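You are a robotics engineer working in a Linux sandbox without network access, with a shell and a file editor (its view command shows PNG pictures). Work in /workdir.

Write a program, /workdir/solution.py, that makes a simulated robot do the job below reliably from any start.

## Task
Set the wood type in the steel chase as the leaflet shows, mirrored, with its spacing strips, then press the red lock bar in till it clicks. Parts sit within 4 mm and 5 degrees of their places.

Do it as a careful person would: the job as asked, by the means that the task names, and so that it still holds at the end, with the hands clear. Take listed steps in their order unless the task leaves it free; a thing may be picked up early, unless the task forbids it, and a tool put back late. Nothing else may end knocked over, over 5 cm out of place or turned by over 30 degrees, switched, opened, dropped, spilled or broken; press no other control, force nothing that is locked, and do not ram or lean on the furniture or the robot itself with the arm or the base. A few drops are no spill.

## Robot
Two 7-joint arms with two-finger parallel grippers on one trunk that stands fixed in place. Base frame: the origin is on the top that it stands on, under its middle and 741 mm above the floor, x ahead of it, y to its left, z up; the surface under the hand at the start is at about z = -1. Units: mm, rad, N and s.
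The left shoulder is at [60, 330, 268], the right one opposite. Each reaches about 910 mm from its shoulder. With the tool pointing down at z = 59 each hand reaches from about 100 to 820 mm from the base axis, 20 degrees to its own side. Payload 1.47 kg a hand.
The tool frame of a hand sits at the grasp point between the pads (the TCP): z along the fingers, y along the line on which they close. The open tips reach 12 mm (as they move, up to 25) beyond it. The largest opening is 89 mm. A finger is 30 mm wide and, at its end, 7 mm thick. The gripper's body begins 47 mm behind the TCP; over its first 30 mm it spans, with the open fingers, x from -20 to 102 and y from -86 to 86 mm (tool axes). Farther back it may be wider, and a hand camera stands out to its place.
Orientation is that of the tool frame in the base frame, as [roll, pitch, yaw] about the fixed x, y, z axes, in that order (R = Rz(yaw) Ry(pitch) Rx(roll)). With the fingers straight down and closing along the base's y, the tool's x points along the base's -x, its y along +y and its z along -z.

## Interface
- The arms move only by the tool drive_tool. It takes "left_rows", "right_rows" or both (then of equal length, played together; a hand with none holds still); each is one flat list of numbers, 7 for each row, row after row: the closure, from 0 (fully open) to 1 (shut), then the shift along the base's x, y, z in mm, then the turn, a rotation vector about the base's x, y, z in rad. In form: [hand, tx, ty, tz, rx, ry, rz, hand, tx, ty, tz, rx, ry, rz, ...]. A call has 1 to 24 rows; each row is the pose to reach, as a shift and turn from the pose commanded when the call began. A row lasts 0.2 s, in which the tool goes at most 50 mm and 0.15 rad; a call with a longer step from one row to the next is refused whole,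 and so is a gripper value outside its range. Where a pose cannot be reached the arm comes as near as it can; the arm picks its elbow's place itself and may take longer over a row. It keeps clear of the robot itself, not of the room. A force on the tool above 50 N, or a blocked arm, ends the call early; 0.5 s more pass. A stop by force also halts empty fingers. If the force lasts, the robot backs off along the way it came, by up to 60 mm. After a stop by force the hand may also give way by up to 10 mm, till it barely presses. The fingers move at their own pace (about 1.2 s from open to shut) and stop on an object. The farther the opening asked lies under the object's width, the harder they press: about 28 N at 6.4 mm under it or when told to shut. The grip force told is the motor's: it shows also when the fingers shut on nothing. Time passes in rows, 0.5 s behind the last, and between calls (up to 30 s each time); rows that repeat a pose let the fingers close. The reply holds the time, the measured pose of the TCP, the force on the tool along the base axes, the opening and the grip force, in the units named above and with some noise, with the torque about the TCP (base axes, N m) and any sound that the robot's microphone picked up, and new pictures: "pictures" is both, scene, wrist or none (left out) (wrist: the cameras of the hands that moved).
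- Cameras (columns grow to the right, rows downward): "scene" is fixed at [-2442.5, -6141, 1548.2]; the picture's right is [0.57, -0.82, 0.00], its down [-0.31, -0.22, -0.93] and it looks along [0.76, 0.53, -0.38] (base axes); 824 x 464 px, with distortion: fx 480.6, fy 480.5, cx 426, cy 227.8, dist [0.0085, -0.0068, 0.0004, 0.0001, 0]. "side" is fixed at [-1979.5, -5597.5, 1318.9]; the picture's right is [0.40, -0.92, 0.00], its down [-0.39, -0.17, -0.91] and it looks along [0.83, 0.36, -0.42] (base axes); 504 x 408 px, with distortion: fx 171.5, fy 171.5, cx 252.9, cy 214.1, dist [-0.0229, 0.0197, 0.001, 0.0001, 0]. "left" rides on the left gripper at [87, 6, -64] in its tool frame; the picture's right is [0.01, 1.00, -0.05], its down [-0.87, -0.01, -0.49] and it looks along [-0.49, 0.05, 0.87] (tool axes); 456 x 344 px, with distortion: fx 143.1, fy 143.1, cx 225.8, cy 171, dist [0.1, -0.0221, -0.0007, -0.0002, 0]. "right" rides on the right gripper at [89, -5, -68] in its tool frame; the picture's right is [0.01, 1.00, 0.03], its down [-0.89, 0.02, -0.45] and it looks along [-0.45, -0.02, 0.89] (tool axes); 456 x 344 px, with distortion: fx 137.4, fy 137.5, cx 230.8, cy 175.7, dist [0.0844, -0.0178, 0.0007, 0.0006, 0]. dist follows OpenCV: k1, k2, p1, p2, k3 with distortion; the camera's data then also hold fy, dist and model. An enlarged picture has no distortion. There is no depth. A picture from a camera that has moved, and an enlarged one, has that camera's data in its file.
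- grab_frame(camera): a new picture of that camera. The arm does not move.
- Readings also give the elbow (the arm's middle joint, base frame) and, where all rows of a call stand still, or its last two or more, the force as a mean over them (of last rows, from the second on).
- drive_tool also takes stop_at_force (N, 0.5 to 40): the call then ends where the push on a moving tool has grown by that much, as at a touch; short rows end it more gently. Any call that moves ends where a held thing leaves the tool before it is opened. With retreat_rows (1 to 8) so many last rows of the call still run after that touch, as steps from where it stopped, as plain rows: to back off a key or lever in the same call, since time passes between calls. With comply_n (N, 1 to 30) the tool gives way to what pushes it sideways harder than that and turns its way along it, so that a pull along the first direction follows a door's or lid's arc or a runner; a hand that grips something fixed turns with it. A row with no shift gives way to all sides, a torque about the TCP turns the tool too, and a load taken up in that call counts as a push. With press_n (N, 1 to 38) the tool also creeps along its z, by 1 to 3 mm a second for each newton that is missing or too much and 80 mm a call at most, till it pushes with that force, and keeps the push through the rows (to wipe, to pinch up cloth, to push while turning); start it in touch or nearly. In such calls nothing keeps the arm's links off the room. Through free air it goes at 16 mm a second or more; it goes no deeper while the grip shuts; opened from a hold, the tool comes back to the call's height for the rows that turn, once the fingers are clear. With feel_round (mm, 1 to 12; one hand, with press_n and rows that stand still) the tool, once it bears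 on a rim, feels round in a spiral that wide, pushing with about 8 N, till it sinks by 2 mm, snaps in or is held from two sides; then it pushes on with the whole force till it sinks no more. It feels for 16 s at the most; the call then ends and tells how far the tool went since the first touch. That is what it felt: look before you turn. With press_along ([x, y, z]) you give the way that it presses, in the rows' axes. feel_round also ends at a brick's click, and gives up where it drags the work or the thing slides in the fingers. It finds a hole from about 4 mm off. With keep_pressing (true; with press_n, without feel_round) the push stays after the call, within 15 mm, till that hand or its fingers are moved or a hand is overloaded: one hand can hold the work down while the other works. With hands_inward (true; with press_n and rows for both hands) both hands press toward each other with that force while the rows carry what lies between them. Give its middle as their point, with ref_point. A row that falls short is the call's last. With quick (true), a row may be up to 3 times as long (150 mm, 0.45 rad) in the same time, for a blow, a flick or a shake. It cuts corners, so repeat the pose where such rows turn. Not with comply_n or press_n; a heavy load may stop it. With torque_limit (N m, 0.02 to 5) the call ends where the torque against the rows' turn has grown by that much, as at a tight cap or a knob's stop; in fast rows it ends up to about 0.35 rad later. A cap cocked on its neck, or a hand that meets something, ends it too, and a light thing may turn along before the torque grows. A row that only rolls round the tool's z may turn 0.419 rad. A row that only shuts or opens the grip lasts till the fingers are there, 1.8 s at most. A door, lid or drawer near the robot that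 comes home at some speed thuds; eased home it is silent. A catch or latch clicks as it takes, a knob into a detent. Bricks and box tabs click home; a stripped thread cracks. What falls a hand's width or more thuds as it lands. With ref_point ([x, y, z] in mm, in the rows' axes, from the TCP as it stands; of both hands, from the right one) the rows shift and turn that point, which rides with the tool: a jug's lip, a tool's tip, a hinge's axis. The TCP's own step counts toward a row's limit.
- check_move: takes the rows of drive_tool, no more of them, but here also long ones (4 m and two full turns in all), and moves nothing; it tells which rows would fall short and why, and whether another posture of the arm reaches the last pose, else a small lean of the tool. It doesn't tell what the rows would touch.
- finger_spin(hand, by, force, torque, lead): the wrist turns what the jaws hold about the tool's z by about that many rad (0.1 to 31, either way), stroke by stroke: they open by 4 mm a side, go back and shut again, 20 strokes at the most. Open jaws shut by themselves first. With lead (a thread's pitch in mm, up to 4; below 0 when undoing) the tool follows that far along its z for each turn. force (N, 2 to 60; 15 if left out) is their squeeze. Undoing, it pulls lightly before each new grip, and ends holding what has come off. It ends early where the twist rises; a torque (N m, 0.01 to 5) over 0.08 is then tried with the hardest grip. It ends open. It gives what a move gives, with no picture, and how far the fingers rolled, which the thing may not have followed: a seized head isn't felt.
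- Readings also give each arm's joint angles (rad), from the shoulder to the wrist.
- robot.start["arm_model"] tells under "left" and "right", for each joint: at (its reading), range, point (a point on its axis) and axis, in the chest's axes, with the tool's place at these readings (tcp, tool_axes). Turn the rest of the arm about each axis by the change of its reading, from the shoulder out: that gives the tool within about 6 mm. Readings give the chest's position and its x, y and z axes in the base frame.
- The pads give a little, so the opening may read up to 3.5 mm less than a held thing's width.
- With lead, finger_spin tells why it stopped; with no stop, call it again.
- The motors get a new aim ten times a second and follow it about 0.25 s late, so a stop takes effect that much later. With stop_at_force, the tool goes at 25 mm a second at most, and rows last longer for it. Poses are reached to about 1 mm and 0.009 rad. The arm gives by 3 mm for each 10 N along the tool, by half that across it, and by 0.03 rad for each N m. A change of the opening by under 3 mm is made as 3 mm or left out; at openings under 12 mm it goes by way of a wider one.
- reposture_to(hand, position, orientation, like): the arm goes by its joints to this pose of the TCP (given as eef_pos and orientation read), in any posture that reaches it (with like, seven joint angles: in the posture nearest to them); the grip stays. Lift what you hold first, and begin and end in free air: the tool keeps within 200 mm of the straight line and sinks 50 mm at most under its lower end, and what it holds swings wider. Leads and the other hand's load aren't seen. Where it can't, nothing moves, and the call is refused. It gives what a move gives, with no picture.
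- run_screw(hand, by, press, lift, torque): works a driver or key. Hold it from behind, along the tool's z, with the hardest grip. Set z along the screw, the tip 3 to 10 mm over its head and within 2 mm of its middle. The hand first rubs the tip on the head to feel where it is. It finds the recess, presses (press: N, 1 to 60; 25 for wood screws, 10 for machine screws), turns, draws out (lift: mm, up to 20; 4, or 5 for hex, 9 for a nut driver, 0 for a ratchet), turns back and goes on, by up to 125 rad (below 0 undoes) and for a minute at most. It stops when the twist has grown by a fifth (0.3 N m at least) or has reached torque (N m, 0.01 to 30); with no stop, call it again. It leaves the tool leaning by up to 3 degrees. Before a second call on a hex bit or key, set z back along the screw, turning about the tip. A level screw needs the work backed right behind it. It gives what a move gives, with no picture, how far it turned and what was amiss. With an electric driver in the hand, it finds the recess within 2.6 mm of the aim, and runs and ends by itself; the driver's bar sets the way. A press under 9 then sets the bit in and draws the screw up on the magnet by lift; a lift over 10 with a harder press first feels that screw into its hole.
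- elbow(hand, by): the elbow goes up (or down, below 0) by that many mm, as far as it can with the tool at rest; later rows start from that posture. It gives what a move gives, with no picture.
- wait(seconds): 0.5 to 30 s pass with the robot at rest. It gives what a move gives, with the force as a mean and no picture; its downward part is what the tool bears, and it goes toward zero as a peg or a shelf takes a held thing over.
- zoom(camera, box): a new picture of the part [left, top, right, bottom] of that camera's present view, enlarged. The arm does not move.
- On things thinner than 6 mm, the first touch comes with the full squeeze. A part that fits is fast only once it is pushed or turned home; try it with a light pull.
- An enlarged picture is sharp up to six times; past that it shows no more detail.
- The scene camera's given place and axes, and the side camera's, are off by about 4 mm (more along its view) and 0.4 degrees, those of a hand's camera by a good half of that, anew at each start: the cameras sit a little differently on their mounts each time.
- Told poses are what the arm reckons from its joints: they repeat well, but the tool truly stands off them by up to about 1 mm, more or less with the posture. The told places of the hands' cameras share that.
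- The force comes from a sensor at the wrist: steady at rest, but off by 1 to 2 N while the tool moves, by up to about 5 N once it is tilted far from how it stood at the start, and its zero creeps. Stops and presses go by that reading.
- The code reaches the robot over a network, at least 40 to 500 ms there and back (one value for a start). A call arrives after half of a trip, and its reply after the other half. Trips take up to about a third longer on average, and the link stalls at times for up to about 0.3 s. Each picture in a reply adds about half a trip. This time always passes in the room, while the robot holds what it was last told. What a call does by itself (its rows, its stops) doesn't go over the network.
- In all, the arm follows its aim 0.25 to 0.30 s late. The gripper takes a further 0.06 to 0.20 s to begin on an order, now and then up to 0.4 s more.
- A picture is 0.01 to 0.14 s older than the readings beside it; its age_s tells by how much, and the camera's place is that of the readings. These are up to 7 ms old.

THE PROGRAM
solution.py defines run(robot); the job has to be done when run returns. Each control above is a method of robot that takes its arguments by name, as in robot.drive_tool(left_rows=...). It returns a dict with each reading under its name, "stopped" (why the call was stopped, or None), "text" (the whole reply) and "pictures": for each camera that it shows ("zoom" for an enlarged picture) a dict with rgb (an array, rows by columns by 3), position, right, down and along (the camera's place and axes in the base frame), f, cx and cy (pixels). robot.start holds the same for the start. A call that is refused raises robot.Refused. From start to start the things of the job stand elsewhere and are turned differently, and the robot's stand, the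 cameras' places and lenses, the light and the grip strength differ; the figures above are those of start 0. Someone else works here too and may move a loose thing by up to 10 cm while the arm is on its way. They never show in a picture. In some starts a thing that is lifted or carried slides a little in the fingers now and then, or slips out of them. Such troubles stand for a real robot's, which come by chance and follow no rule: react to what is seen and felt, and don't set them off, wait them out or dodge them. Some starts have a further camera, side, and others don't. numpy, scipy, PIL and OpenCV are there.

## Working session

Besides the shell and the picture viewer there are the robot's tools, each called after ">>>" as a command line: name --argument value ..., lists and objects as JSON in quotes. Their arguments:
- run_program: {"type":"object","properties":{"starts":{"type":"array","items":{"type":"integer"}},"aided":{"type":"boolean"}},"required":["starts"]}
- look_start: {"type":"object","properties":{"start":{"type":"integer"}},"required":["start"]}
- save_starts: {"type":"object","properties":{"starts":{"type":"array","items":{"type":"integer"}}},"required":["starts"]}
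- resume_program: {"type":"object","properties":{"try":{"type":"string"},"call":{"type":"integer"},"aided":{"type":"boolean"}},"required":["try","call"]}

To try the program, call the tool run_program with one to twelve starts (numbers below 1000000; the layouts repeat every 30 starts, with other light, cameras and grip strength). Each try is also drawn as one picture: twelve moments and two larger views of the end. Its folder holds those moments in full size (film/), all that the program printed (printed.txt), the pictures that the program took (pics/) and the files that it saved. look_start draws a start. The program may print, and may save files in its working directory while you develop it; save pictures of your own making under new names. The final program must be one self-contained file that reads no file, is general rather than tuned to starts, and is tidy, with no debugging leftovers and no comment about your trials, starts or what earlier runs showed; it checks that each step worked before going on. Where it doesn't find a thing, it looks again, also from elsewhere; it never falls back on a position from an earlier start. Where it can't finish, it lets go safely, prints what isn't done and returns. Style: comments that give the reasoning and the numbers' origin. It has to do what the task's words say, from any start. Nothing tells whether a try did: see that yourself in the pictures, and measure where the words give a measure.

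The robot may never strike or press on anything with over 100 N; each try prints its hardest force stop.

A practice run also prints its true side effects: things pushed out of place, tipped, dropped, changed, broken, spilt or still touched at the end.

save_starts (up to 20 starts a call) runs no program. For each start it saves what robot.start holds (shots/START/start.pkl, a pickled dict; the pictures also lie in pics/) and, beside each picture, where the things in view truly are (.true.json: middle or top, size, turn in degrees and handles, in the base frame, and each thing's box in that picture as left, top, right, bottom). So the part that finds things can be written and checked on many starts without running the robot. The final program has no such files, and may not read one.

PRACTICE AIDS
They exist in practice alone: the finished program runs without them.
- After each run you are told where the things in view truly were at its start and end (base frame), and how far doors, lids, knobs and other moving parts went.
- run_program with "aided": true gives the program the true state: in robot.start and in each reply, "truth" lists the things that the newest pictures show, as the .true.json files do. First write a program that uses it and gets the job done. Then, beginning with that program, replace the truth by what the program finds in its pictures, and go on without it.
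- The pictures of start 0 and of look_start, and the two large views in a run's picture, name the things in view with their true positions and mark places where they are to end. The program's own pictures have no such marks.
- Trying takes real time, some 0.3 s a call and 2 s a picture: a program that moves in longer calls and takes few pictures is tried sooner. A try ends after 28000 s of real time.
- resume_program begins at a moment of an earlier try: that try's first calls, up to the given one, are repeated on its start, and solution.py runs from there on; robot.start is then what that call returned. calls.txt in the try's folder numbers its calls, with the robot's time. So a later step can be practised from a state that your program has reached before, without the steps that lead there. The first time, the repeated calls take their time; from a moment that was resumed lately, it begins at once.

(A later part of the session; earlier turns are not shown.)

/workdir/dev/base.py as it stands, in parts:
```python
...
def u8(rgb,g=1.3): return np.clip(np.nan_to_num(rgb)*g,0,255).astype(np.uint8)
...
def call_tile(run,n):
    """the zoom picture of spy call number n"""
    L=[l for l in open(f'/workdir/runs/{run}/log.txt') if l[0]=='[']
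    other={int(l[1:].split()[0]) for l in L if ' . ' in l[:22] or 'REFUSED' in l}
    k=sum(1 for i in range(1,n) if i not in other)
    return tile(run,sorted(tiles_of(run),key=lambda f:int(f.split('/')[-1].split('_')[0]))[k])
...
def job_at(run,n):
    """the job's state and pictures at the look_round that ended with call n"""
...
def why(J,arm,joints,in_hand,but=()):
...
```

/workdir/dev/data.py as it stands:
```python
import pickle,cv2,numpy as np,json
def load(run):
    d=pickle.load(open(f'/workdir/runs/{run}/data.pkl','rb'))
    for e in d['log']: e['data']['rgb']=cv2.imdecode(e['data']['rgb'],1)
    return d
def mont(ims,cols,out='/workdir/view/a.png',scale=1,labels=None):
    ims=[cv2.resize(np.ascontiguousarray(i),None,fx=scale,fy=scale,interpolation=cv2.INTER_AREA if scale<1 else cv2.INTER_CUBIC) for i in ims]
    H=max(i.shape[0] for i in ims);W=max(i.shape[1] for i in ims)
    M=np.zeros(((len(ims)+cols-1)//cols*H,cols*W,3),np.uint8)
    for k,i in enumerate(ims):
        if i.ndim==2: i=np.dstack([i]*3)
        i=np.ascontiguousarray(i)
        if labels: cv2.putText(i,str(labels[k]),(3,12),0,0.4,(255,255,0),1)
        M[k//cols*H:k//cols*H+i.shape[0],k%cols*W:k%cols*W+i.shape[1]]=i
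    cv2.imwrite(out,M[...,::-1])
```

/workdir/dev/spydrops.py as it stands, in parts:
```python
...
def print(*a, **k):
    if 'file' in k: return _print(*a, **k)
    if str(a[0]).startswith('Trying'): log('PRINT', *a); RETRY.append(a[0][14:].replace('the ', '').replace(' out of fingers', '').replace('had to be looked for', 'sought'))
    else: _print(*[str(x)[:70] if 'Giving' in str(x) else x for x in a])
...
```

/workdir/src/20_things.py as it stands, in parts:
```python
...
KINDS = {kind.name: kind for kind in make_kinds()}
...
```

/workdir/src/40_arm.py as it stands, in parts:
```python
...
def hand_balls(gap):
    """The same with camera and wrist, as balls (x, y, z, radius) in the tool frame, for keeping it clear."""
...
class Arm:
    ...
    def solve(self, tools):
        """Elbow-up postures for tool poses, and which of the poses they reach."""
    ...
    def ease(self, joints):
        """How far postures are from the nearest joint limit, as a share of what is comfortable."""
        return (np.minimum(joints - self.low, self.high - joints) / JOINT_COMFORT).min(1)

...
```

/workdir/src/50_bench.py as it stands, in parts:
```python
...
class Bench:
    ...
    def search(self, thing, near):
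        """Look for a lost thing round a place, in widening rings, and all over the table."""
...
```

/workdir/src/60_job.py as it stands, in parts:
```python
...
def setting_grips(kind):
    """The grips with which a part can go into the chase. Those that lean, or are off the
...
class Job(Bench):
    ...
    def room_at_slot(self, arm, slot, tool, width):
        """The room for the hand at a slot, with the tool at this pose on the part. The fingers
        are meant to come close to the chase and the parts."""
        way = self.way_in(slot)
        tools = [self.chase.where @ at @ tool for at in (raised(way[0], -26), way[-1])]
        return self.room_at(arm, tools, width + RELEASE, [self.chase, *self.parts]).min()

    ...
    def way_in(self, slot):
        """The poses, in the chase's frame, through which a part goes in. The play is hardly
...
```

```bash
cd /workdir/dev; python - <<'E'
from base import *
J,p,d=job_at('036_start172',586)
slot=J.slots[12]
for arm in J.arms:
    for g in setting_grips(KINDS['W']):
        r=J.room_at_slot(arm,slot,g.tool,g.width)
        way=J.way_in(slot); t=J.chase.where@way[-1]@g.tool; q,good=arm.solve(t)
        print(arm.name,g.tool[:3,2],g.tool[:3,0],round(r,2),good,round(arm.ease(q)[0],2),why(J,arm,q,hand_balls(49),[J.chase,*J.parts])[:2])
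E
W=170 /workdir/dev/lg 036_start172 594 614 | head -5; grep -n "repos" /workdir/runs/036_start172/log.txt | awk -F'[][]' '$2+0>=595 && $2+0<=612' | cut -c1-150 | head -30;  grep -n "repos" /workdir/runs/036_start172/log.txt | awk -F'[][]' '$2+0>=670 && $2+0<=684' | cut -c1-150 | head -30
```

```text
left [ 0. -0. -1.] [1. 0. 0.] 0.4 [ True] 3.6 [(0.85, 'column', (0, 40)), (2.52, 'other', (0, 16, 0))]
left [ 0.72 -0.   -0.7 ] [0.7  0.   0.72] -1.0 [False] -0.26 [(1.44, 'column', (0, 40)), (2.07, 'foot3', (0, 6))]
left [ 0.48 -0.   -0.88] [0.88 0.   0.48] -1.0 [False] -1.0 [(1.18, 'column', (0, 40)), (1.35, 'foot3', (0, 6))]
left [-0.48 -0.   -0.88] [ 0.88  0.   -0.48] -1.0 [False] -0.67 [(0.55, 'column', (0, 9)), (1.17, 'other', (0, 9, 0))]
left [-0.72 -0.   -0.7 ] [ 0.7   0.   -0.72] -1.0 [False] -0.67 [(0.4, 'column', (0, 9)), (0.83, 'other', (0, 9, 0))]
left [ 0.  0. -1.] [-1.  0.  0.] -1.0 [False] -0.16 [(0.85, 'column', (0, 19)), (2.52, 'other', (0, 16, 0))]
left [-0.72  0.   -0.7 ] [-0.7   0.    0.72] -1.0 [False] -0.67 [(0.4, 'column', (0, 9)), (0.83, 'other', (0, 9, 0))]
left [-0.48  0.   -0.88] [-0.88  0.    0.48] -1.0 [False] -0.67 [(0.55, 'column', (0, 9)), (1.17, 'other', (0, 9, 0))]
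left [ 0.48  0.   -0.88] [-0.88  0.   -0.48] -1.0 [False] -1.0 [(1.18, 'column', (0, 19)), (1.35, 'foot3', (0, 6))]
left [ 0.72  0.   -0.7 ] [-0.7   0.   -0.72] -1.0 [False] -0.26 [(1.44, 'column', (0, 19)), (2.07, 'foot3', (0, 6))]
right [ 0. -0. -1.] [1. 0. 0.] -1.0 [False] -1.16 [(0.88, 'foot8', (0, 9)), (4.71, 'foot7', (0, 57))]
right [ 0.72 -0.   -0.7 ] [0.7  0.   0.72] 0.06 [ True] 0.07 [(4.58, 'foot8', (0, 40)), (4.95, 'foot7', (0, 57))]
right [ 0.48 -0.   -0.88] [0.88 0.   0.48] 0.51 [ True] 0.51 [(3.8, 'foot8', (0, 40)), (4.8, 'foot7', (0, 57))]
right [-0.48 -0.   -0.88] [ 0.88  0.   -0.48] -1.0 [False] -0.86 [(1.22, 'foot8', (0, 9)), (4.28, 'A', (0, 10))]
right [-0.72 -0.   -0.7 ] [ 0.7   0.   -0.72] -0.41 [ True] 0.27 [(-0.41, 'A', (0, 10)), (1.94, 'foot8', (0, 40))]
right [ 0.  0. -1.] [-1.  0.  0.] -1.0 [False] -1.16 [(0.88, 'foot8', (0, 9)), (4.71, 'foot7', (0, 34))]
right [-0.72  0.   -0.7 ] [-0.7   0.    0.72] 0.25 [ True] 0.27 [(1.94, 'foot8', (0, 19)), (4.21, 'foot7', (0, 19))]
right [-0.48  0.   -0.88] [-0.88  0.    0.48] -1.0 [False] -0.86 [(1.22, 'foot8', (0, 9)), (4.86, 'foot7', (0, 34))]
right [ 0.48  0.   -0.88] [-0.88  0.   -0.48] 0.52 [ True] 0.62 [(3.8, 'foot8', (0, 19)), (4.8, 'foot7', (0, 34))]
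right [ 0.72  0.   -0.7 ] [-0.7   0.   -0.72] -0.93 [ True] 2.02 [(4.58, 'foot8', (0, 19)), (4.95, 'foot7', (0, 34))]
[594 1096] held W tips [0.15 0.1 13.58] axis [10.6 0.05] yaw -2 score 0.98 weak 0.96 seen 0.94 err [0.04 0.39 -0.94] 0.3deg tilt 0
[595 1098] . drive l 5 [133.4 35. 79.3] F [0.5 0.1 -0.3] gap 42.1 
[595 1098] set_in left W
[598 1104] REFUSED reposture_to [209.84 -260.58 79.05] it found no way there; nothing moved
[599 1104] REFUSED reposture_to [209.84 -260.58 79.05] it found no way there; nothing moved
650:[596  1100]    . repos l 0 [ 167.9 -105.6   79.2] F [ 0.4  0.3 -0.5] gap 42.1 
651:[597  1104]    . repos l 0 [ 171.  -106.7   79.6] F [ 0.5 -0.2 -0.2] gap 42.1 
652:[598  1104]    REFUSED reposture_to [ 209.84 -260.58   79.05] it found no way there; nothing moved
653:[599  1104]    REFUSED reposture_to [ 209.84 -260.58   79.05] it found no way there; nothing moved
654:[600  1104]    REFUSED reposture_to [ 209.84 -260.58   79.05] it found no way there; nothing moved
658:[601  1104]    REFUSED reposture_to [ 209.84 -260.58   79.05] it found no way there; nothing moved
659:[602  1104]    REFUSED reposture_to [ 209.84 -260.58   79.05] it found no way there; nothing moved
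660:[603  1104]    REFUSED reposture_to [ 209.84 -260.58   79.05] it found no way there; nothing moved
662:[605  1108]    REFUSED reposture_to [ 209.84 -260.58   79.05] it found no way there; nothing moved
663:[606  1108]    REFUSED reposture_to [ 209.84 -260.58   79.05] it found no way there; nothing moved
664:[607  1108]    REFUSED reposture_to [ 209.84 -260.58   79.05] it found no way there; nothing moved
665:[608  1112]    . repos l 0 [ 168.4 -106.6   79. ] F [ 0.5 -0.1 -0.4] gap 42.1 
666:[609  1116]    . repos l 0 [ 171.2 -106.    79.7] F [ 0.4  0.  -0.2] gap 42.1 
667:[610  1116]    REFUSED reposture_to [ 209.84 -260.58   79.05] it found no way there; nothing moved
668:[611  1116]    REFUSED reposture_to [ 209.84 -260.58   79.05] it found no way there; nothing moved
669:[612  1116]    REFUSED reposture_to [ 209.84 -260.58   79.05] it found no way there; nothing moved
735:[670  1221]      . repos l 0 [496.4 220.6 345.3] F [0.2 0.  0.2] gap 0.0 
736:[671  1223]      . repos l 0 [ 171.  -105.   345.5] F [ 0.3  0.  -0.1] gap 0.0 
737:[672  1225]      . repos l 0 [ 191.4 -178.3  215.3] F [0.4 0.1 0.2] gap 0.0 
738:[673  1225]      REFUSED reposture_to [ 209.46 -250.9    84.89] it found no way there; nothing moved
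739:[674  1228]      . repos l 0 [ 172.2 -105.9  215.4] F [0.4 0.2 0.1] gap 0.0 
740:[675  1228]      REFUSED reposture_to [ 209.46 -250.9    84.89] it found no way there; nothing moved
741:[676  1229]      . repos l 0 [ 172.2 -106.4  265.1] F [ 0.6  0.3 -0.1] gap 0.0 
742:[677  1229]      REFUSED reposture_to [ 209.46 -250.9    84.89] it found no way there; nothing moved
745:[678  1231]     . repos l 0 [ 196.6 -189.7  109.6] F [ 0.3 -0.2 -0.4] gap 0.0 
749:[681  1233]      . repos l 0 [ 174.6 -104.8  109.7] F [ 0.2 -0.2  0. ] gap 0.0 
750:[682  1238]      . repos l 0 [ 170.9 -106.2  110.1] F [0.3 0.5 0. ] gap 0.0 
751:[683  1241]      . repos l 0 [ 207.8 -251.4   89.1] F [0.4 0.5 0.1] gap 0.0 
```

```bash
cd /workdir; n=$(grep -n "50 N\|above" runs/036_start110/log.txt | head -3); echo "$n" | cut -c1-200; grep -n "set_in .* lock" runs/036_start110/log.txt; awk '/set_in .* lock/{f=1} f' runs/036_start110/log.txt | grep -v "repos" | sed 's/  */ /g' | cut -c1-190 | head -24; sed -n 1,40p src/10_geometry.py; grep -n "Trouble" src/*.py | cut -c1-150
```

```text
632:[572   961]    . drive l 2 [291.2 169.4  44.5] F [0.  0.6 0.4] gap 18.4 stopped in row 2: the force on the tool passed its limit at 50 N (the readings are from after the stop)
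625:[565   950] set_in left lock bar
[565 950] set_in left lock bar
[568 953] sight l chase [260.29 229.9 -2.72] [ -1. -5. 339.] score 0.98 weak 0.98 seen 0.74 err [-1.75 -0.1 0.28] 0.4deg tilt 0 
[569 953] held lock bar tips [-0.34 -4.66 15.16] axis [ 7.36 -2.63] yaw 1 score 0.98 weak 0.96 seen 0.41 err [-0.92 0.45 -0.21] -0.5deg tilt 4
[570 959] . drive l 24 [290.2 170.5 46.3] F [ 0.1 0.2 -1.5] gap 12.0 
[571 960] . drive l 1 [290.4 170.5 44.5] F [-0.1 0.5 -1.1] gap 12.0 
[572 961] . drive l 2 [291.2 169.4 44.5] F [0. 0.6 0.4] gap 18.4 stopped in row 2: the force on the tool passed its limit at 50 N (the readings are from after the stop)
[573 963] . drive l 5 [290.8 169.6 87. ] F [0.1 0.6 0. ] gap 18.4 
[574 963] sight l chase [260.38 229.68 -2.67] [ -2. -3. 342.] score 0.94 weak 0.94 seen 0.78 err [-1.65 -0.31 0.33] 0.6deg tilt 0 
[575 963] sight l lock bar [290.61 174.09 1.7 ] [ -0. 2. 339.] score 0.94 weak 0.87 seen 0.63 err [-1.37 -0.9 -0.8 ] 0.4deg tilt 0 MISFIT [-0.12 -1.51 0.16 -0.15 0.35]
[575 963] lock
[576 964] . drive l 2 [291. 169.6 86.8] F [0. 0.4 0. ] gap 0.0 
[578 965] sight l chase [260.18 229.78 -2.9 ] [ -2. -4. 341.] score 0.94 weak 0.94 seen 0.80 err [-1.85 -0.21 0.1 ] 0.6deg tilt 0 
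[579 970] . drive l 16 [291.5 170.8 52.6] F [-0.2 0.3 0.1] gap 0.0 
[580 973] . drive l 19 [291.4 170.7 47.7] F [-0.3 0.5 0.3] gap 0.0 stopped in row 13: the force
[581 976] . drive l 15 [291.8 170.1 46.4] F [-13. 10.2 37.9] gap 0.0 heard: snap
[582 979] . drive l 8 [290.9 171.3 86.6] F [0. 0.4 0. ] gap 0.0 
[582 979] stand_down
[582 979] park left
[585 986] real 1213 cpu 58

import itertools
from contextlib import suppress
from functools import partial

import cv2
import numpy as np
from scipy.sparse.csgraph import dijkstra
from scipy.spatial.transform import Rotation


class Trouble(Exception):
    """A step did not work; the caller looks again and tries anew."""


class GiveUp(Exception):
    """The job cannot be finished."""


# --------------------------------------------------------------------------------------
# Poses are 4 x 4 matrices; lengths are in mm, angles in rad.
# --------------------------------------------------------------------------------------

def pose(x=0.0, y=0.0, z=0.0, rx=0.0, ry=0.0, rz=0.0):
    """The pose with this origin and this rotation vector."""
    matrix = np.eye(4)
    matrix[:3, :3] = cv2.Rodrigues(np.array([rx, ry, rz], float))[0]
    matrix[:3, 3] = x, y, z
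    return matrix


def apply(matrix, points):
    return np.asarray(points, float) @ matrix[:3, :3].T + matrix[:3, 3]


def rotvec(matrix):
    return Rotation.from_matrix(matrix[..., :3, :3]).as_rotvec()


def yaw_of(matrix):
src/10_geometry.py:12:class Trouble(Exception):
src/40_arm.py:95:            raise Trouble(f"the {part.name} slipped out of the fingers")
src/40_arm.py:216:                raise Trouble(f"the {self.name} arm fell short of a pose")
src/40_arm.py:227:            raise Trouble(f"the {self.name} arm was stopped: {reply['stopped']}")
src/50_bench.py:160:                with suppress(Trouble):
src/50_bench.py:176:        raise Trouble(f"the {arm.name} arm has no clear way")
src/50_bench.py:213:                except Trouble:
src/50_bench.py:236:            with suppress(Trouble):
src/50_bench.py:240:            raise Trouble("no hand could get a view")
src/50_bench.py:340:            with suppress(Trouble):
src/50_bench.py:382:        raise Trouble(f"the {thing.name} had to be looked for")
src/50_bench.py:417:            raise Trouble("the views of the chase don't agree")
src/50_bench.py:446:            raise Trouble("the chase's bed was not felt where it was seen")
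src/60_job.py:166:            raise Trouble(f"no hand could get at the {part.name}")
src/60_job.py:178:            raise Trouble(f"the {part.name} lies otherwise than it seemed")
src/60_job.py:183:            raise Trouble(f"the fingers met something on the way down to the {part.name}")
src/60_job.py:187:            raise Trouble(f"the fingers missed the {part.name}")
src/60_job.py:328:            raise Trouble(f"the {slot.name} slid in the fingers")
src/60_job.py:336:            raise Trouble(f"the {slot.name} caught on something")
src/60_job.py:470:        with suppress(Trouble):
src/60_job.py:482:            except (Trouble, self.robot.Refused) as trouble:
src/60_job.py:496:            raise Trouble("the chase was not seen")
src/60_job.py:513:        arm, setbacks = self.holder(), (Trouble, GiveUp, self.robot.Refused)
```

```bash
cd /workdir; for r in runs/03[136]_*; do [ -f $r/log.txt ] && awk -v r=$r '/set_in .* lock/{f=1;k=0} f&&/drive/{k++; if(k<=4) s=s" | "$0} /MISFIT/&&f{print r, s; f=0; s=""}' $r/log.txt | sed 's/\[ *[0-9]* *[0-9]*\] *\. drive//g; s/  */ /g' | python3 -c "
import sys,re
for l in sys.stdin:
    print(l.split()[0][5:], *[re.search(r'F (.*)',p).group(1).strip()[:60] for p in l.split('|')[1:]],sep=' | ')
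"; done 2>&1 | head -30
```

```text
031_start43 | [-1. -0.1 -0.6] gap 11.9 | [-2.7 -1.2 -0.2] gap 11.9 | [-1.1 0.3 0.2] gap 18.3 | [ 0.4 0.3 -0.3] gap 18.3
031_start44 | [ 0.3 0.1 -1.3] gap 11.9 | [0.2 0.4 0. ] gap 18.4 | [ 0.1 0.4 -0.3] gap 18.4
031_start45 | [-0.3 -0.2 -0.9] gap 12.0 | [-0.8 -0.2 -0.9] gap 12.0 | [-0.5 0.1 0.5] gap 18.5 | [-0.3 -0.3 0.2] gap 18.5
031_start46 | [-0.5 0.1 -1.4] gap 12.0 | [-0.9 -0.4 -1.7] gap 12.0 | [-0.1 0.2 -0.5] gap 18.5 | [-0.2 -0.2 -0.4] gap 18.5
031_start47 | [-3.8 0.6 1.9] gap 12.1 | [-5. 1.7 5.4] gap 12.1 | [ 0.8 1.2 -0.5] gap 19.2 | [ 0. 0.4 -0.4] gap 19.6
031_start48 | [-0.9 0.6 -0.6] gap 12.0 | [-1.4 0.7 0. ] gap 12.0 | [-1.3 1. 1. ] gap 18.4 | [0.3 0.7 0. ] gap 18.4
031_start49 | [-1.7 -4.5 5.5] gap 11.8 | [-0.7 1.3 0.5] gap 18.5 | [0.4 0.8 0.3] gap 18.5
031_start52 | [-1.1 -4.5 4. ] gap 12.0 | [-1.7 -3.6 3.6] gap 12.0 | [-1. -0.4 2.9] gap 18.5 | [ 0. -0.4 0.6] gap 18.5
033_start104 | [ 0.9 0.5 -0.8] gap 12.0 | [ 2.1 -0.8 -0.9] gap 12.0 | [0.4 0.6 0.2] gap 18.5 | [0.6 0.6 0.4] gap 18.5
033_start109 | [-1. -5.3 3.6] gap 12.0 | [-1.5 -5. 3.7] gap 12.0 | [-0.3 -0.3 0. ] gap 18.4 | [-0.3 -1.1 -0.3] gap 18.4
033_start50 | [ 0.1 0.6 -1.2] gap 12.0 | [ 1.4 -0.7 -1.5] gap 12.0 | [ 0.4 -0.9 0. ] gap 18.5 | [ 0.3 -0.5 -0.1] gap 18.5
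033_start51 | [-3.1 0.5 0.5] gap 11.8 | [-4.9 0.5 4.5] gap 11.8 | [-0.2 1.1 -0.5] gap 18.5 | [-0.2 1. -1. ] gap 18.5
033_start53 | [ 2.6 -2. -0.9] gap 12.0 | [ 0.2 -0.6 0.3] gap 18.5 | [ 0.3 -0.3 0. ] gap 18.5
033_start62 | [ 0.9 3.3 -0.2] gap 11.9 | [-0.8 1.5 -1.4] gap 11.9 | [ 0. -0.2 0. ] gap 18.4 | [-0.2 -0.1 -0.4] gap 18.4
033_start63 | [-3.2 0.8 1.3] gap 12.0 | [-3.5 1.2 3.8] gap 12.0 | [0. 0.1 0.5] gap 18.4 | [0.2 0.2 0.2] gap 18.4
033_start64 | [-3. -0.7 -1.3] gap 12.0 | [-0.1 -0.6 0.5] gap 18.4 | [ 0. -0.3 -0.1] gap 18.4
036_start110 | [ 0.1 0.2 -1.5] gap 12.0 | [-0.1 0.5 -1.1] gap 12.0 | [0. 0.6 0.4] gap 18.4 stopped in row 2: the force on the too | [0.1 0.6 0. ] gap 18.4
036_start111 | [-4.2 -0.7 1.6] gap 12.0 | [-4. -0.6 3.8] gap 12.0 | [0.1 0.5 0.3] gap 18.4 | [-0.1 -0.7 0. ] gap 18.4
036_start3590 | [ 0. -0.3 0.5] gap 20.5 | [ 0.1 -0.2 0.5] gap 20.5 | [-0.3 0. 0.7] gap 12.0 | [ 0. -0.3 -0.8] gap 12.0 | [ 0. -0.2 -0.6] gap 12.0 | [ 0.1 -0.1 0.7] gap 18.4 | [ 0.2 -0.2 0.5] gap 18.4
```

```bash
cd /workdir; grep -n "slid" runs/036_start3590/log.txt | grep PRINT | head -12 | cut -c1-100; awk '/pick Y/{f=1} /pick R/{f=0} f' runs/036_start3590/log.txt | grep -v "repos\|PRINT" | sed 's/  */ /g' | cut -c1-175 | head -60
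```

```text
322:[308   607] PRINT Trying again: the Y slid in the fingers.
[181 367] pick Y
[181 367] grip right tilt 0.0 width 42 gap 55 [ 0. 0. 13.5]
[184 374] . drive r 2 [178.5 6.9 75.4] F [-0.1 0.1 0.1] gap 54.7 
[185 374] sight r Y [179.89 1.35 -3.58] [ -0. -0. -2766.] score 0.98 weak 0.97 seen 1.00 err [-0.11 -0.65 -0.08] 0.5deg tilt 0 
[186 380] . drive r 20 [180.3 1.4 33.6] F [-0.2 0. 0. ] gap 54.7 
[187 381] . drive r 2 [180.3 1.4 33.8] F [0. 0.2 0.4] gap 42.1 
[188 381] held Y tips [-0.77 -0.28 13.82] axis [-6.68 -0.37] yaw 10 score 0.99 weak 0.98 seen 0.91 err [-0.23 -0.17 -0.18] 0.2deg tilt 0
[189 384] . drive r 5 [179.2 1.2 76.4] F [-0.1 -0.1 -0.1] gap 42.1 
[189 384] set_in right Y
[194 390] TROUBLE set_in the right arm has no clear way
[194 390] set_in right Y
[198 395] . drive r 1 [171.3 106. 75.9] F [-0.1 -0.3 -0.1] gap 42.1 
[206 406] TROUBLE set_in the right arm has no clear way
[206 406] set_aside right
[207 412] TROUBLE set_aside the Y slipped out of the fingers
[207 412] search Y 
[207 412] inspect Y 
[216 425] recognised; missing []
[216 425] inspected Y True [156.55 47.11 -3.56] [ -0. -0. -2322.] lean 0.01 score 0.99 ev 370 seen 1.00 err [ 0.55 0.11 -0.22] -0.0deg tilt 0
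[216 425] pick Y
[216 425] grip right tilt 0.0 width 42 gap 55 [ 0. 0. 13.5]
[218 432] . drive r 2 [156.2 46.9 75.4] F [-0.2 0. -0.1] gap 55.2 
[219 432] sight r Y [156.44 47.38 -3.42] [ 1. 0. -2322.] score 0.99 weak 0.98 seen 1.00 err [0.43 0.38 0.08] -0.0deg tilt 0 
[220 438] . drive r 19 [156.2 47.3 34.2] F [-0.1 -0.2 0.2] gap 55.2 
[221 440] . drive r 2 [156.1 47.2 34.3] F [0. 0.1 0.1] gap 42.1 
[222 440] held Y tips [ 0.66 0.23 14.34] axis [ 7.83 -1.3 ] yaw -8 score 1.00 weak 1.00 seen 0.92 err [ 0.29 0.81 -0.2 ] 0.3deg tilt 0
[223 442] . drive r 5 [156.3 47.1 75.9] F [-0.2 -0.3 -0.3] gap 42.1 
[223 442] set_in right Y
[228 449] TROUBLE set_in the right arm has no clear way
[228 449] set_in right Y
[232 454] . drive r 1 [171.3 105.9 76.2] F [-0.1 -0.1 -0.1] gap 42.1 
[240 466] TROUBLE set_in the right arm has no clear way
[240 466] set_aside right
[242 471] held Y tips [ 0.23 0.67 16.39] axis [12.99 -1.48] yaw -11 score 0.94 weak 0.91 seen 0.84 err [-0.31 -0.28 0.35] 0.4deg tilt 0
[243 476] . drive r 17 [150. 25.2 37. ] F [-0.2 -0.2 -0.3] gap 42.1 
[244 477] . drive r 2 [150.1 25.6 37.7] F [-0.4 -0.1 0. ] gap 54.1 
[245 479] . drive r 5 [150.2 25.7 79.6] F [-0.5 -0.1 -0.3] gap 54.1 
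[245 479] pick Y
[245 479] grip left tilt 0.5 width 42 gap 55 [-9. 0. 13.5]
[245 479] park right
[252 498] . drive l 2 [160.5 15.1 80.1] F [ 0.3 -0.4 0.8] gap 55.2 
[253 498] sight l Y [150. 25.02 -3.49] [ 0. -0. -801.] score 0.99 weak 0.98 seen 1.00 err [0. 0.02 0.01] -0.9deg tilt 0 
[254 504] . drive l 21 [152.3 23.6 38.5] F [ 0.3 -0.6 0.8] gap 55.2 
[255 506] . drive l 2 [151.5 23.5 38.7] F [ 0.2 -0.5 1.1] gap 42.1 
[256 506] held Y tips [-8.64 0.35 21.37] axis [-478.51 0.16] yaw 1 score 0.95 weak 0.85 seen 0.48 err [-0.6 0.21 0.05] -1.1deg tilt 0
[257 508] . drive l 5 [160.4 14.5 80.9] F [ 0.2 -0.5 0.3] gap 42.1 
[257 508] set_in left Y
[259 511] sight l chase [261.92 230.16 -3.43] [ 0. -1. 334.] score 0.96 weak 0.88 seen 0.70 err [-0.08 0.16 0.57] 0.2deg tilt 0 
[260 511] held Y tips [-9.03 0.44 23.9 ] axis [-639.07 -1.15] yaw -5 score 0.83 weak 0.77 seen 0.53 err [ 1.79 1.16 -0.6 ] -0.1deg tilt 0
[261 517] . drive l 22 [210.8 247.5 47. ] F [4.4 0.4 8.4] gap 42.1 
[262 519] . drive l 2 [210.5 247.6 47.1] F [-0.2 -0.6 0.7] gap 48.8 
[263 521] . drive l 5 [222.1 253.9 85.8] F [-0.2 -0.6 0.6] gap 48.8 
[265 523] sight l chase [262.32 230.27 -3.03] [ -1. 2. 327.] score 0.97 weak 0.90 seen 0.76 err [0.34 0.27 0.97] -0.3deg tilt 0 
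[266 523] search Y 
[266 523] inspect Y 
[275 537] recognised; missing []
[275 537] inspected Y True [198.86 244.26 6.96] [-61. 363. 321.] lean 0.37 score 1.00 ev 348 seen 1.00 err [0.76 1.6 0.69] -0.4deg tilt 22
[275 537] TROUBLE sight the Y had to be looked for
[277 542] sight l chase [262.48 230.35 -3.6 ] [ 1. 1. 325.] score 0.99 weak 0.89 seen 0.74 err [0.49 0.35 0.4 ] -0.4deg tilt 0 
[278 542] sight l Y [198.81 244.72 6.35] [-61. 363. 319.] score 0.98 weak 0.95 seen 1.00 err [0.71 2.05 0.08] -0.5deg tilt 22 MISFIT [-3.74 -0.01 5.9 -0.22 20.99]
```

```bash
cd /workdir; W=175 dev/lg 036_start3590 279 335 | grep -v PRINT | head -50; grep "repos" runs/036_start3590/log.txt | awk -F'[][]' '$2+0>=190 && $2+0<=206' | cut -c1-130; cd dev; python - <<'E'
from base import *
a=[call_tile('036_start3590',n)['rgb'] for n in (256,260,308)]
a=[cv2.resize(u8(x),(520,392)) for x in a]
cv2.imwrite('/tmp/a.png',np.hstack(a)[...,::-1])
E
```

```text
[280 546] sight l Y [198.03 243.62 6.51] [-62. 363. 324.] score 0.99 weak 0.92 seen 1.00 err [-0.07 0.97 0.24] -0.2deg tilt 22 MISFIT [-4.82 -0.81 6.06 0.11 21.01]
[281 552] . drive l 20 [210.3 244.4 36.9] F [-0.1 -0.8 0.6] gap 48.8 
[282 554] . drive l 2 [210.5 244.4 37.1] F [-0.2 -0.8 0.9] gap 36.1 
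[283 554] held Y tips [0.05 0.04 8.71] axis [3.38 138.67] yaw -990 score 0.80 weak 0.67 seen 0.88 err [-0.84 1.32 0.32] -0.2deg tilt 22
[284 557] . drive l 5 [219.8 244.1 79. ] F [-0.3 -0.7 0. ] gap 36.1 
[284 557] set_aside left
[287 562] held Y tips [-0.11 0.19 8.53] axis [6.56 149.67] yaw -989 score 0.68 weak 0.38 seen 0.91 err [-0.46 -0.3 -0.04] -0.2deg tilt 1
[288 567] . drive l 18 [402.9 102.2 29.9] F [-0.2 -0.5 0.5] gap 36.1 
[289 569] . drive l 2 [402.8 102. 30.1] F [-0.2 -0.7 0.6] gap 48.1 
[290 571] . drive l 5 [405.9 105.2 71.7] F [-0.2 -0.7 0.2] gap 48.1 
[290 571] pick Y
[290 571] grip right tilt 0.5 width 42 gap 55 [-9. 0. 13.5]
[290 571] park left
[299 592] . drive r 2 [389.9 110.6 79.9] F [-1.1 0.3 -0.2] gap 54.1 
[300 592] sight r Y [402.43 100.23 -3.18] [0. 0. 2374.] score 0.99 weak 0.98 seen 1.00 err [1.43 -0.77 0.32] 0.0deg tilt 0 
[301 598] . drive r 21 [400.8 101.6 37.5] F [-1.2 0.1 -0.2] gap 54.1 
[302 600] . drive r 2 [400.9 101.7 38.5] F [-1.2 0.2 0.2] gap 42.1 
[303 600] held Y tips [-9.62 -0.03 20.66] axis [-480.92 -0.99] yaw -6 score 0.92 weak 0.85 seen 0.59 err [1.14 -0.52 0.59] 0.2deg tilt 0
[304 603] . drive r 5 [391.9 109.6 80.7] F [-1.1 0.4 -0.7] gap 42.1 
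[304 603] set_in right Y
[307 607] sight r chase [262.43 230.66 -3.56] [1. -3. 344.] score 0.92 weak 0.77 seen 0.72 err [0.41 0.65 0.44] 0.7deg tilt 0 
[308 607] held Y tips [-12.3 0.08 13.06] axis [-116.99 -0.44] yaw 3 score 0.67 weak 0.22 seen 0.91 err [1.38 0.17 3.19] 0.2deg tilt 0
[308 607] TROUBLE set_in the Y slid in the fingers
[308 607] set_aside right
[311 614] held Y tips [-9.86 0.35 21.2 ] axis [-479.64 -2.11] yaw -5 score 0.96 weak 0.85 seen 0.94 err [0.96 0.24 0.97] 0.5deg tilt 22
[312 620] . drive r 24 [399.3 100.5 46.5] F [-1. 0.4 -0.5] gap 42.1 
[313 622] . drive r 3 [399.1 100.5 39.4] F [-1.3 0. -0.3] gap 42.1 
[314 624] . drive r 2 [398.9 100.5 39.2] F [-1.2 0.2 0. ] gap 54.1 
[315 626] . drive r 5 [389.8 109.6 81.8] F [-1.2 0.1 -0.3] gap 54.1 
[315 626] pick Y
[315 626] grip right tilt 0.5 width 42 gap 55 [-9. 0. 13.5]
[317 628] . drive r 2 [389.7 110.6 80. ] F [-1.4 0.4 -0.3] gap 54.1 
[318 628] sight r Y [400.68 99.12 -3.27] [0. 0. 2357.] score 0.99 weak 0.98 seen 1.00 err [0.68 0.13 0.23] 0.1deg tilt 0 
[319 634] . drive r 21 [398.8 100.5 38.1] F [-1.2 0.4 -0.2] gap 54.1 
[320 637] . drive r 2 [398.7 100.7 38.4] F [-1.1 0.3 0. ] gap 42.1 
[321 637] held Y tips [-9.21 0.27 20.36] axis [-477.06 0.07] yaw -2 score 0.94 weak 0.85 seen 0.60 err [1.33 0.37 0.75] 0.0deg tilt 0
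[322 639] . drive r 5 [389.9 109.4 80.6] F [-1.2 0.2 -0.8] gap 42.1 
[322 639] set_in right Y
[325 644] sight r chase [262.26 230.44 -3.51] [2. -3. 346.] score 0.96 weak 0.88 seen 0.72 err [0.24 0.42 0.49] 0.8deg tilt 0 
[326 644] held Y tips [-9.67 -0.22 20.12] axis [-533.51 3.44] yaw 20 score 0.74 weak 0.08 seen 0.60 err [0.57 -0.18 1.13] -1.0deg tilt 0
[327 650] . drive r 20 [206.7 245.4 42.8] F [3.5 -0.7 2. ] gap 42.1 
[328 652] . drive r 2 [204.1 245.4 41.8] F [-0.2 -0.4 0.2] gap 48.8 
[329 654] . drive r 5 [216.2 249.8 83.2] F [0.2 -0.3 -0.3] gap 48.8 
[330 654] sight r chase [262.27 230.51 -3.67] [2. -2. 344.] score 0.98 weak 0.91 seen 0.75 err [0.26 0.49 0.33] 0.7deg tilt 0 
[331 654] sight r Y [202.8 244.77 0.46] [0. 0. 353.] score 0.97 weak 0.97 seen 1.00 err [0.8 -0.23 -0.04] 0.2deg tilt 0 MISFIT [0.84 -0.5 0.19 0.49 0.17]
[331 654] pick R
[331 654] grip right tilt 0.15 width 42.0 gap 55.0 [0 0 6]
[335 662] . drive r 2 [94.7 85.4 70. ] F [0. 0. 0.2] gap 54.7 
[190   386]    . repos r 0 [212.8  93.2  75.8] F [-0.3 -0.1 -0.1] gap 42.1 
[191   390]    . repos r 0 [171.1 105.9  75.7] F [-0.2 -0.1 -0.4] gap 42.1 
[192   390]    REFUSED reposture_to [205.75 242.53  76.11] it found no way there; nothing moved
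[193   390]    REFUSED reposture_to [205.75 242.53  76.11] it found no way there; nothing moved
[194   390]    REFUSED reposture_to [205.75 242.53  76.11] it found no way there; nothing moved
[195   390]    REFUSED reposture_to [205.75 242.53  76.11] it found no way there; nothing moved
[196   390]    REFUSED reposture_to [205.75 242.53  76.11] it found no way there; nothing moved
[197   390]    REFUSED reposture_to [205.75 242.53  76.11] it found no way there; nothing moved
[199   395]    REFUSED reposture_to [205.75 242.53  76.11] it found no way there; nothing moved
[200   395]    REFUSED reposture_to [205.75 242.53  76.11] it found no way there; nothing moved
[201   395]    REFUSED reposture_to [205.75 242.53  76.11] it found no way there; nothing moved
[202   401]    . repos r 0 [213.4  93.1  76.3] F [ 0.2 -0.2 -0.2] gap 42.1 
[203   406]    . repos r 0 [171.1 106.   75.8] F [0.1 0.  0. ] gap 42.1 
[204   406]    REFUSED reposture_to [205.75 242.53  76.11] it found no way there; nothing moved
[205   406]    REFUSED reposture_to [205.75 242.53  76.11] it found no way there; nothing moved
[206   406]    REFUSED reposture_to [205.75 242.53  76.11] it found no way there; nothing moved
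```

View /tmp/a.png

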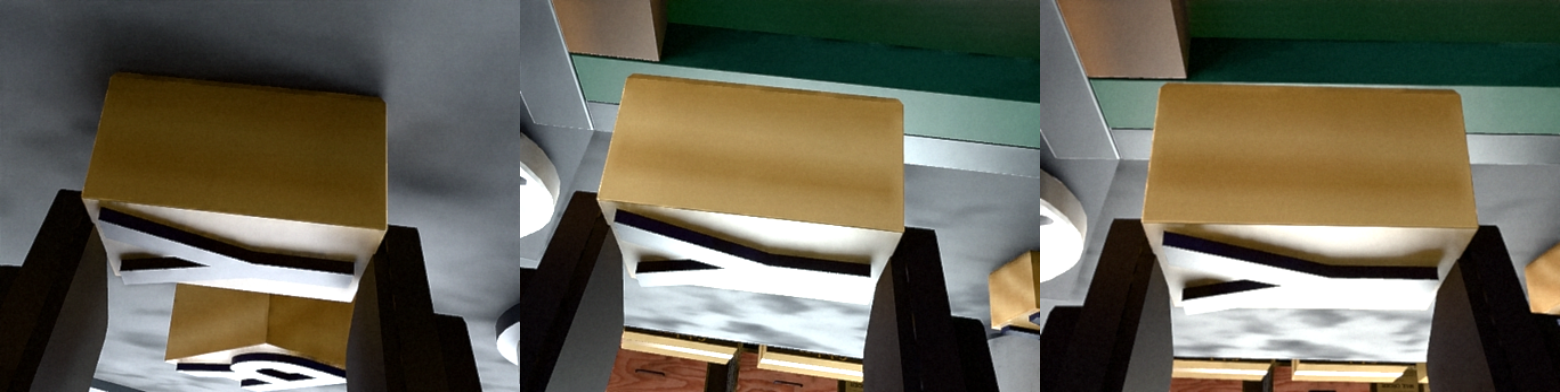

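```bash
cd /workdir; ls dev; grep -l "sight_held" dev/*.py /tmp/*.py; cat src/30_vision.py | sed -n 1,200p
```

```text
base.py
build.sh
cases.py
chk.py
collect.py
collect2.py
data.py
drops.py
e1.py
e2.py
e3.py
ease.py
edge.py
final_candidate.py
hard0.pkl
hard1.pkl
k0.py
kin.py
lg
lib0.py
m1.py
m2.py
maps.pkl
mis.py
mkprobe.py
mont.py
par
plot.py
probe.py
show.py
spy.py
spydrops.py
spyease.py
spyedge.py
spyprobe.py
stats.py
stitch.py
sub.py
t10.py
t11.py
t12.py
t13.py
t14.py
t15.py
t16.py
t17.py
t18.py
t19.py
t20.py
t21.py
t22.py
t23.py
t24.py
t25.py
t26.py
t27.py
t28.py
t29.py
t3.py
t30.py
t31.py
t32.py
t32b.py
t33.py
t34.py
t35.py
t36.py
t37.py
t38.py
t39.py
t4.py
t40.py
t41.py
t42.py
t43.py
t44.py
t5.py
t50.py
t51.py
t52.py
t53.py
t54.py
t55.py
t56.py
t57.py
t6.py
t7.py
t8.py
t9.py
touch.py
trace.py
trace2.py
dev/final_candidate.py
dev/spy.py
dev/spydrops.py
dev/spyease.py
dev/spyedge.py
dev/spyprobe.py
dev/t24.py
/tmp/50_old.py


# --------------------------------------------------------------------------------------
# Pictures, and fitting a thing's outlines to them
# --------------------------------------------------------------------------------------

def camera_pose(data):
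    matrix = pose(*data["position"])
    axes = np.array([data["right"], data["down"], data["along"]]).T
    matrix[:3, :3] = Rotation.from_matrix(axes).as_matrix()
    return matrix


class Picture:
    """Enlarged tiles taken from one place, joined and white-balanced."""

    def __init__(self, tiles, arm):
        self.arm = arm
        self.told = camera_pose(tiles[-1])
        self.hand = hand_boxes(self.told @ inv(arm.mount), arm.gap)
        self.f = max(tile["f"] for tile in tiles)
        centres = [np.array([tile["cx"], tile["cy"]]) * self.f / tile["f"] for tile in tiles]
        self.centre = np.max(centres, 0)
        size = np.max([np.array(tile["rgb"].shape[1::-1]) * self.f / tile["f"] - centre
                       for tile, centre in zip(tiles, centres)], 0) + self.centre
        size = tuple(np.round(size).astype(int).tolist())
        self.rgb = np.full((size[1], size[0], 3), np.nan, np.float32)
        for tile, centre in zip(tiles, centres):
            warp = np.c_[np.eye(2) * self.f / tile["f"], self.centre - centre]
            rgb = cv2.warpAffine(tile["rgb"].astype(np.float32), warp, size, borderValue=(np.nan,) * 3)
            new, old = np.isfinite(rgb[..., 0]), np.isfinite(self.rgb[..., 0])
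            if (new & old).sum() > 100:  # each tile has an exposure of its own
                rgb *= (self.rgb[new & old].mean(0) + 1) / (rgb[new & old].mean(0) + 1)
            self.rgb[new] = rgb[new]
        # Table, chase, paper and robot are all grey, and they fill most of any picture.
        pixels = self.rgb[::4, ::4].reshape(-1, 3) + 1
        grey = pixels[(pixels.max(1) < 1.45 * pixels.min(1)) & (pixels.min(1) > 30) & (pixels.max(1) < 250)]
        if len(grey) > 100:
            self.rgb /= np.median(grey / grey.mean(1, keepdims=True), 0)
        light = self.rgb.mean(2)
        self.light = cv2.blur(np.nan_to_num(light), (61, 61)) / (cv2.blur(np.float32(light >= 0), (61, 61)) + 1e-6)

    @property
    def camera(self):
        return self.told @ self.arm.mount_error

    def project(self, points):
        """Pixels of points, and the pixels that a millimetre takes there."""
        seen = apply(inv(self.camera), points)
        scale = self.f / np.maximum(seen[..., 2], 1.0)
        return seen[..., :2] * scale[..., None] + self.centre, scale

    def visible(self, outline, where, blockers):
        eye = self.camera[:3, 3]
        outline = silhouette(outline, apply(inv(where), eye))
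        return outline[~hidden(eye, apply(where, outline["point"]), [*blockers, *self.hand])]

    def trace(self, outline, where):
        """An outline's pixels and scales, and its directions along and outward."""
        pixels, scale = self.project(apply(where, outline["point"]))
        along, outward = (self.project(apply(where, outline["point"] + 0.3 * way))[0] - pixels
                          for way in (outline["along"], outline["faces"][:, 0]))
        along /= norm(along, axis=1, keepdims=True) + 1e-9
        across = along[:, ::-1] * [1, -1]
        return pixels, scale, along, across * np.sign((outward * across).sum(1, keepdims=True))

    def sample(self, pixels, image=None):
        """Colours at a grid of pixels; not a number outside the picture."""
        image = self.rgb if image is None else image
        if not pixels.size:
            return np.zeros(pixels.shape[:2] + image.shape[2:])
        pixels = np.clip(pixels, -9, 9000).astype(np.float32)
        return cv2.remap(image, pixels, None, cv2.INTER_LINEAR, borderValue=(np.nan,) * 3)

    def tinted(self, tint, most=0.5):
        """How much more of a tint there is at each pixel than in the grey around. A sheet fills
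        its own surroundings, but is brighter than the exposure makes the table (about 110).
        Wood is told from red paint by its share of green, and metal from both by its darkest colour."""
        if tuple(tint) == SHEET:
            return np.clip((self.rgb @ np.float32(tint) - 120) / 100, 0, 0.7)
        if tuple(tint) == GREY:
            return self.rgb.min(2) / (self.light + 15) - 0.4
        rgb = np.minimum(self.rgb, self.rgb[..., [1, 1, 2]]) if tuple(tint) == WOOD else self.rgb
        return np.clip((rgb @ np.float32(tint) - self.light * float(sum(tint))) / (self.light + 15), -most, most)


class Edges:
    """Where a picture shows the outline of a thing that lies near a guessed pose."""

    def __init__(self, picture, outline, where, reach, glare):
        self.picture = picture
        pixels, scale, along, across = picture.trace(outline, where)
        spacing = np.maximum(reach * scale, 2.5) / 8
        line = pixels[:, None] + (np.arange(-12, 13) * spacing[:, None])[..., None] * across[:, None]
        width = (np.maximum(0.5 * scale, 0.7)[:, None] * along)[:, None]
        rgb = np.mean([picture.sample(line + k * width) for k in (-1, -0.5, 0, 0.5, 1)], 0)
        seen = np.isfinite(rgb).all((1, 2))
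        rgb = np.nan_to_num(rgb / (rgb.mean((1, 2), keepdims=True) + 15))
        change = (rgb[:, :-4] + rgb[:, 1:-3] - rgb[:, 3:-1] - rgb[:, 4:]) / 2
        # Where a top may glare white, a change of brightness counts a little as well.
        grey = np.where((outline["tint"] == GREY).all(1, keepdims=True), 1, 0.3 * glare)
        fall = np.maximum((change * outline["tint"][:, None]).sum(2), grey * np.abs(change.mean(2)))
        steps, rows = np.arange(-10, 11), np.arange(len(outline))[:, None]
        peak = 2 + np.argmax((fall * (1 - (steps / 12) ** 2))[:, 2:-2], 1)[:, None]
        weight = np.maximum(fall - 0.5 * fall[rows, peak], 0)
        hill = np.cumsum(weight == 0, 1)
        weight *= hill == hill[rows, peak]
        offset = weight @ steps / (weight.sum(1) + 1e-9) * spacing
        # Samples closer than the blur see only a part of an edge's contrast.
        strong = fall[rows, peak][:, 0] > 0.07 * np.minimum(spacing, 1)

        found = seen & strong
        self.features, self.counts = outline["feature"][found], np.bincount(outline["feature"][seen], minlength=6)
        self.points, self.scale, self.across = outline["point"][found], scale[found], across[found]
        self.marks = (pixels + offset[:, None] * across)[found]

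    def misses(self, where):
        """How far, in mm, the outline at this pose runs from the edges that were found."""
        pixels = self.picture.project(apply(where, self.points))[0]
        return ((pixels - self.marks) * self.across).sum(1) / self.scale

    def hits(self, where):
        return np.abs(self.misses(where)) < np.maximum(0.6, 0.9 / self.scale)


def adjust(pictures, outline, poses_for, spread, reaches, blockers=(), glare=False):
    """Fit unknowns, each expected within its spread of zero, so that the outline at the
    poses poses_for(unknowns) lies on the edges of the pictures. The search for edges
    narrows through reaches (mm); stray edges are weighted down."""
    spread = np.array(spread, float)
    x = np.zeros(len(spread))
    outlines = [picture.visible(outline, where, blockers) for picture, where in zip(pictures, poses_for(x))]
    for reach in reaches:
        edges = [Edges(*view, reach, glare) for view in zip(pictures, outlines, poses_for(x * spread))]

        def misses(y):
            return np.concatenate([e.misses(where) for e, where in zip(edges, poses_for(y * spread))])

        base = misses(x)
        slopes = np.array([(misses(x + 0.01 * unit) - base) / 0.01 for unit in np.eye(len(x))]).T
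        step = np.zeros(len(x))
        for width in (1, 0.5, 0.3, 0.2):
            weight = 4 / (1 + ((base + slopes @ step) / (width * reach)) ** 2)
            normal = slopes.T * weight
            step = np.linalg.solve(normal @ slopes + np.eye(len(x)), -normal @ base - x)
        x += step
    return x * spread, edges


class Fit:
    """The pose of a thing from pictures, given the spread of its shifts and turns about a
    pivot. score is the share of its visible outline that lies on an edge, weakest the same
    for the worst of its features, evidence the count of hits less misses, and seen the
    share of its outline that is in the best view."""

    def __init__(self, pictures, outline, guess, spread, reaches, blockers=(), glare=True, pivot=None):
        pivot = guess if pivot is None else pivot
        local = inv(pivot) @ guess
        change, edges = adjust(pictures, outline, lambda x: [pivot @ pose(*x) @ local] * len(pictures),
                               spread, reaches, blockers, glare)
        self.where = pivot @ pose(*change) @ local
        hits = sum(np.bincount(e.features[e.hits(self.where)], minlength=6) for e in edges)
        counts = sum(e.counts for e in edges)
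        self.evidence = 2 * hits.sum() - counts.sum()
        self.score = hits.sum() / max(counts.sum(), 20)
        self.weakest = (hits / np.maximum(counts, 1))[:5][counts[:5] >= 5].min(initial=self.score)
        self.seen = max(e.counts.sum() for e in edges) / (len(outline) / 2)
        # Wrong letters and wood grain reach a score of about 0.6, or miss a feature.
        self.worth = self.seen * max(self.score - 0.6, 0) / 0.4 * min(1, 0.2 + 2 * self.weakest)


def likely_places(pictures, kind, level, count):
    """Up to count poses at which the pictures, laid out as a map, are most like the key of
    a thing that lies on this level: tinted just inside its outline, and not just outside."""
    key, cell = moved(kind.key, inv(kind.key_middle)), 1.2 + kind.grain / 2.5
    eye = np.mean([picture.camera[:3, 3] for picture in pictures], 0)
    frame = pose(*eye[:2], level + kind.key_middle[2, 3], rz=yaw_of(pictures[0].camera))
    extent = 1.5 * eye[2] + max(apart(picture.camera, frame) for picture in pictures)
    steps = np.arange(-extent, extent, cell)
    grid = apply(frame, np.stack(np.meshgrid(steps, steps, 0), -1)[:, :, 0])
    maps = np.array([picture.sample(picture.project(grid)[0], picture.tinted(key["tint"][0]))
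                     for picture in pictures])
    # What stands above or below the level shifts from view to view, and fades in the sum.
    plan = np.nansum(maps, 0) / np.sqrt(np.maximum(np.isfinite(maps).sum(0), 1))
    plan = cv2.GaussianBlur(np.float32(plan), (0, 0), kind.grain / cell / 2)
    x, y, width, height = cv2.boundingRect(cv2.dilate(np.uint8(np.abs(plan) > 0.2), np.ones((7, 7))))
    if not width:
        return []
    plan, grid = plan[y:y + height, x:x + width], grid[y:y + height, x:x + width]

    radius = norm(key["point"], axis=1).max()
    size = int((radius + kind.grain) / cell) + 1
    turns = np.linspace(0, kind.period, int(kind.period * radius / (2.5 + kind.grain)) + 1, endpoint=False)
    answers = []
    for turn in turns:
        stencil = np.zeros((2 * size + 1,) * 2, np.float32)
        for sign in (1, -1):
            points = apply(pose(rz=turn), key["point"] - sign * kind.grain * key["faces"][:, 0])
            columns, rows = np.round(points[:, :2] / cell).astype(int).T + size
            np.add.at(stencil, (rows, columns), sign / len(key))
```

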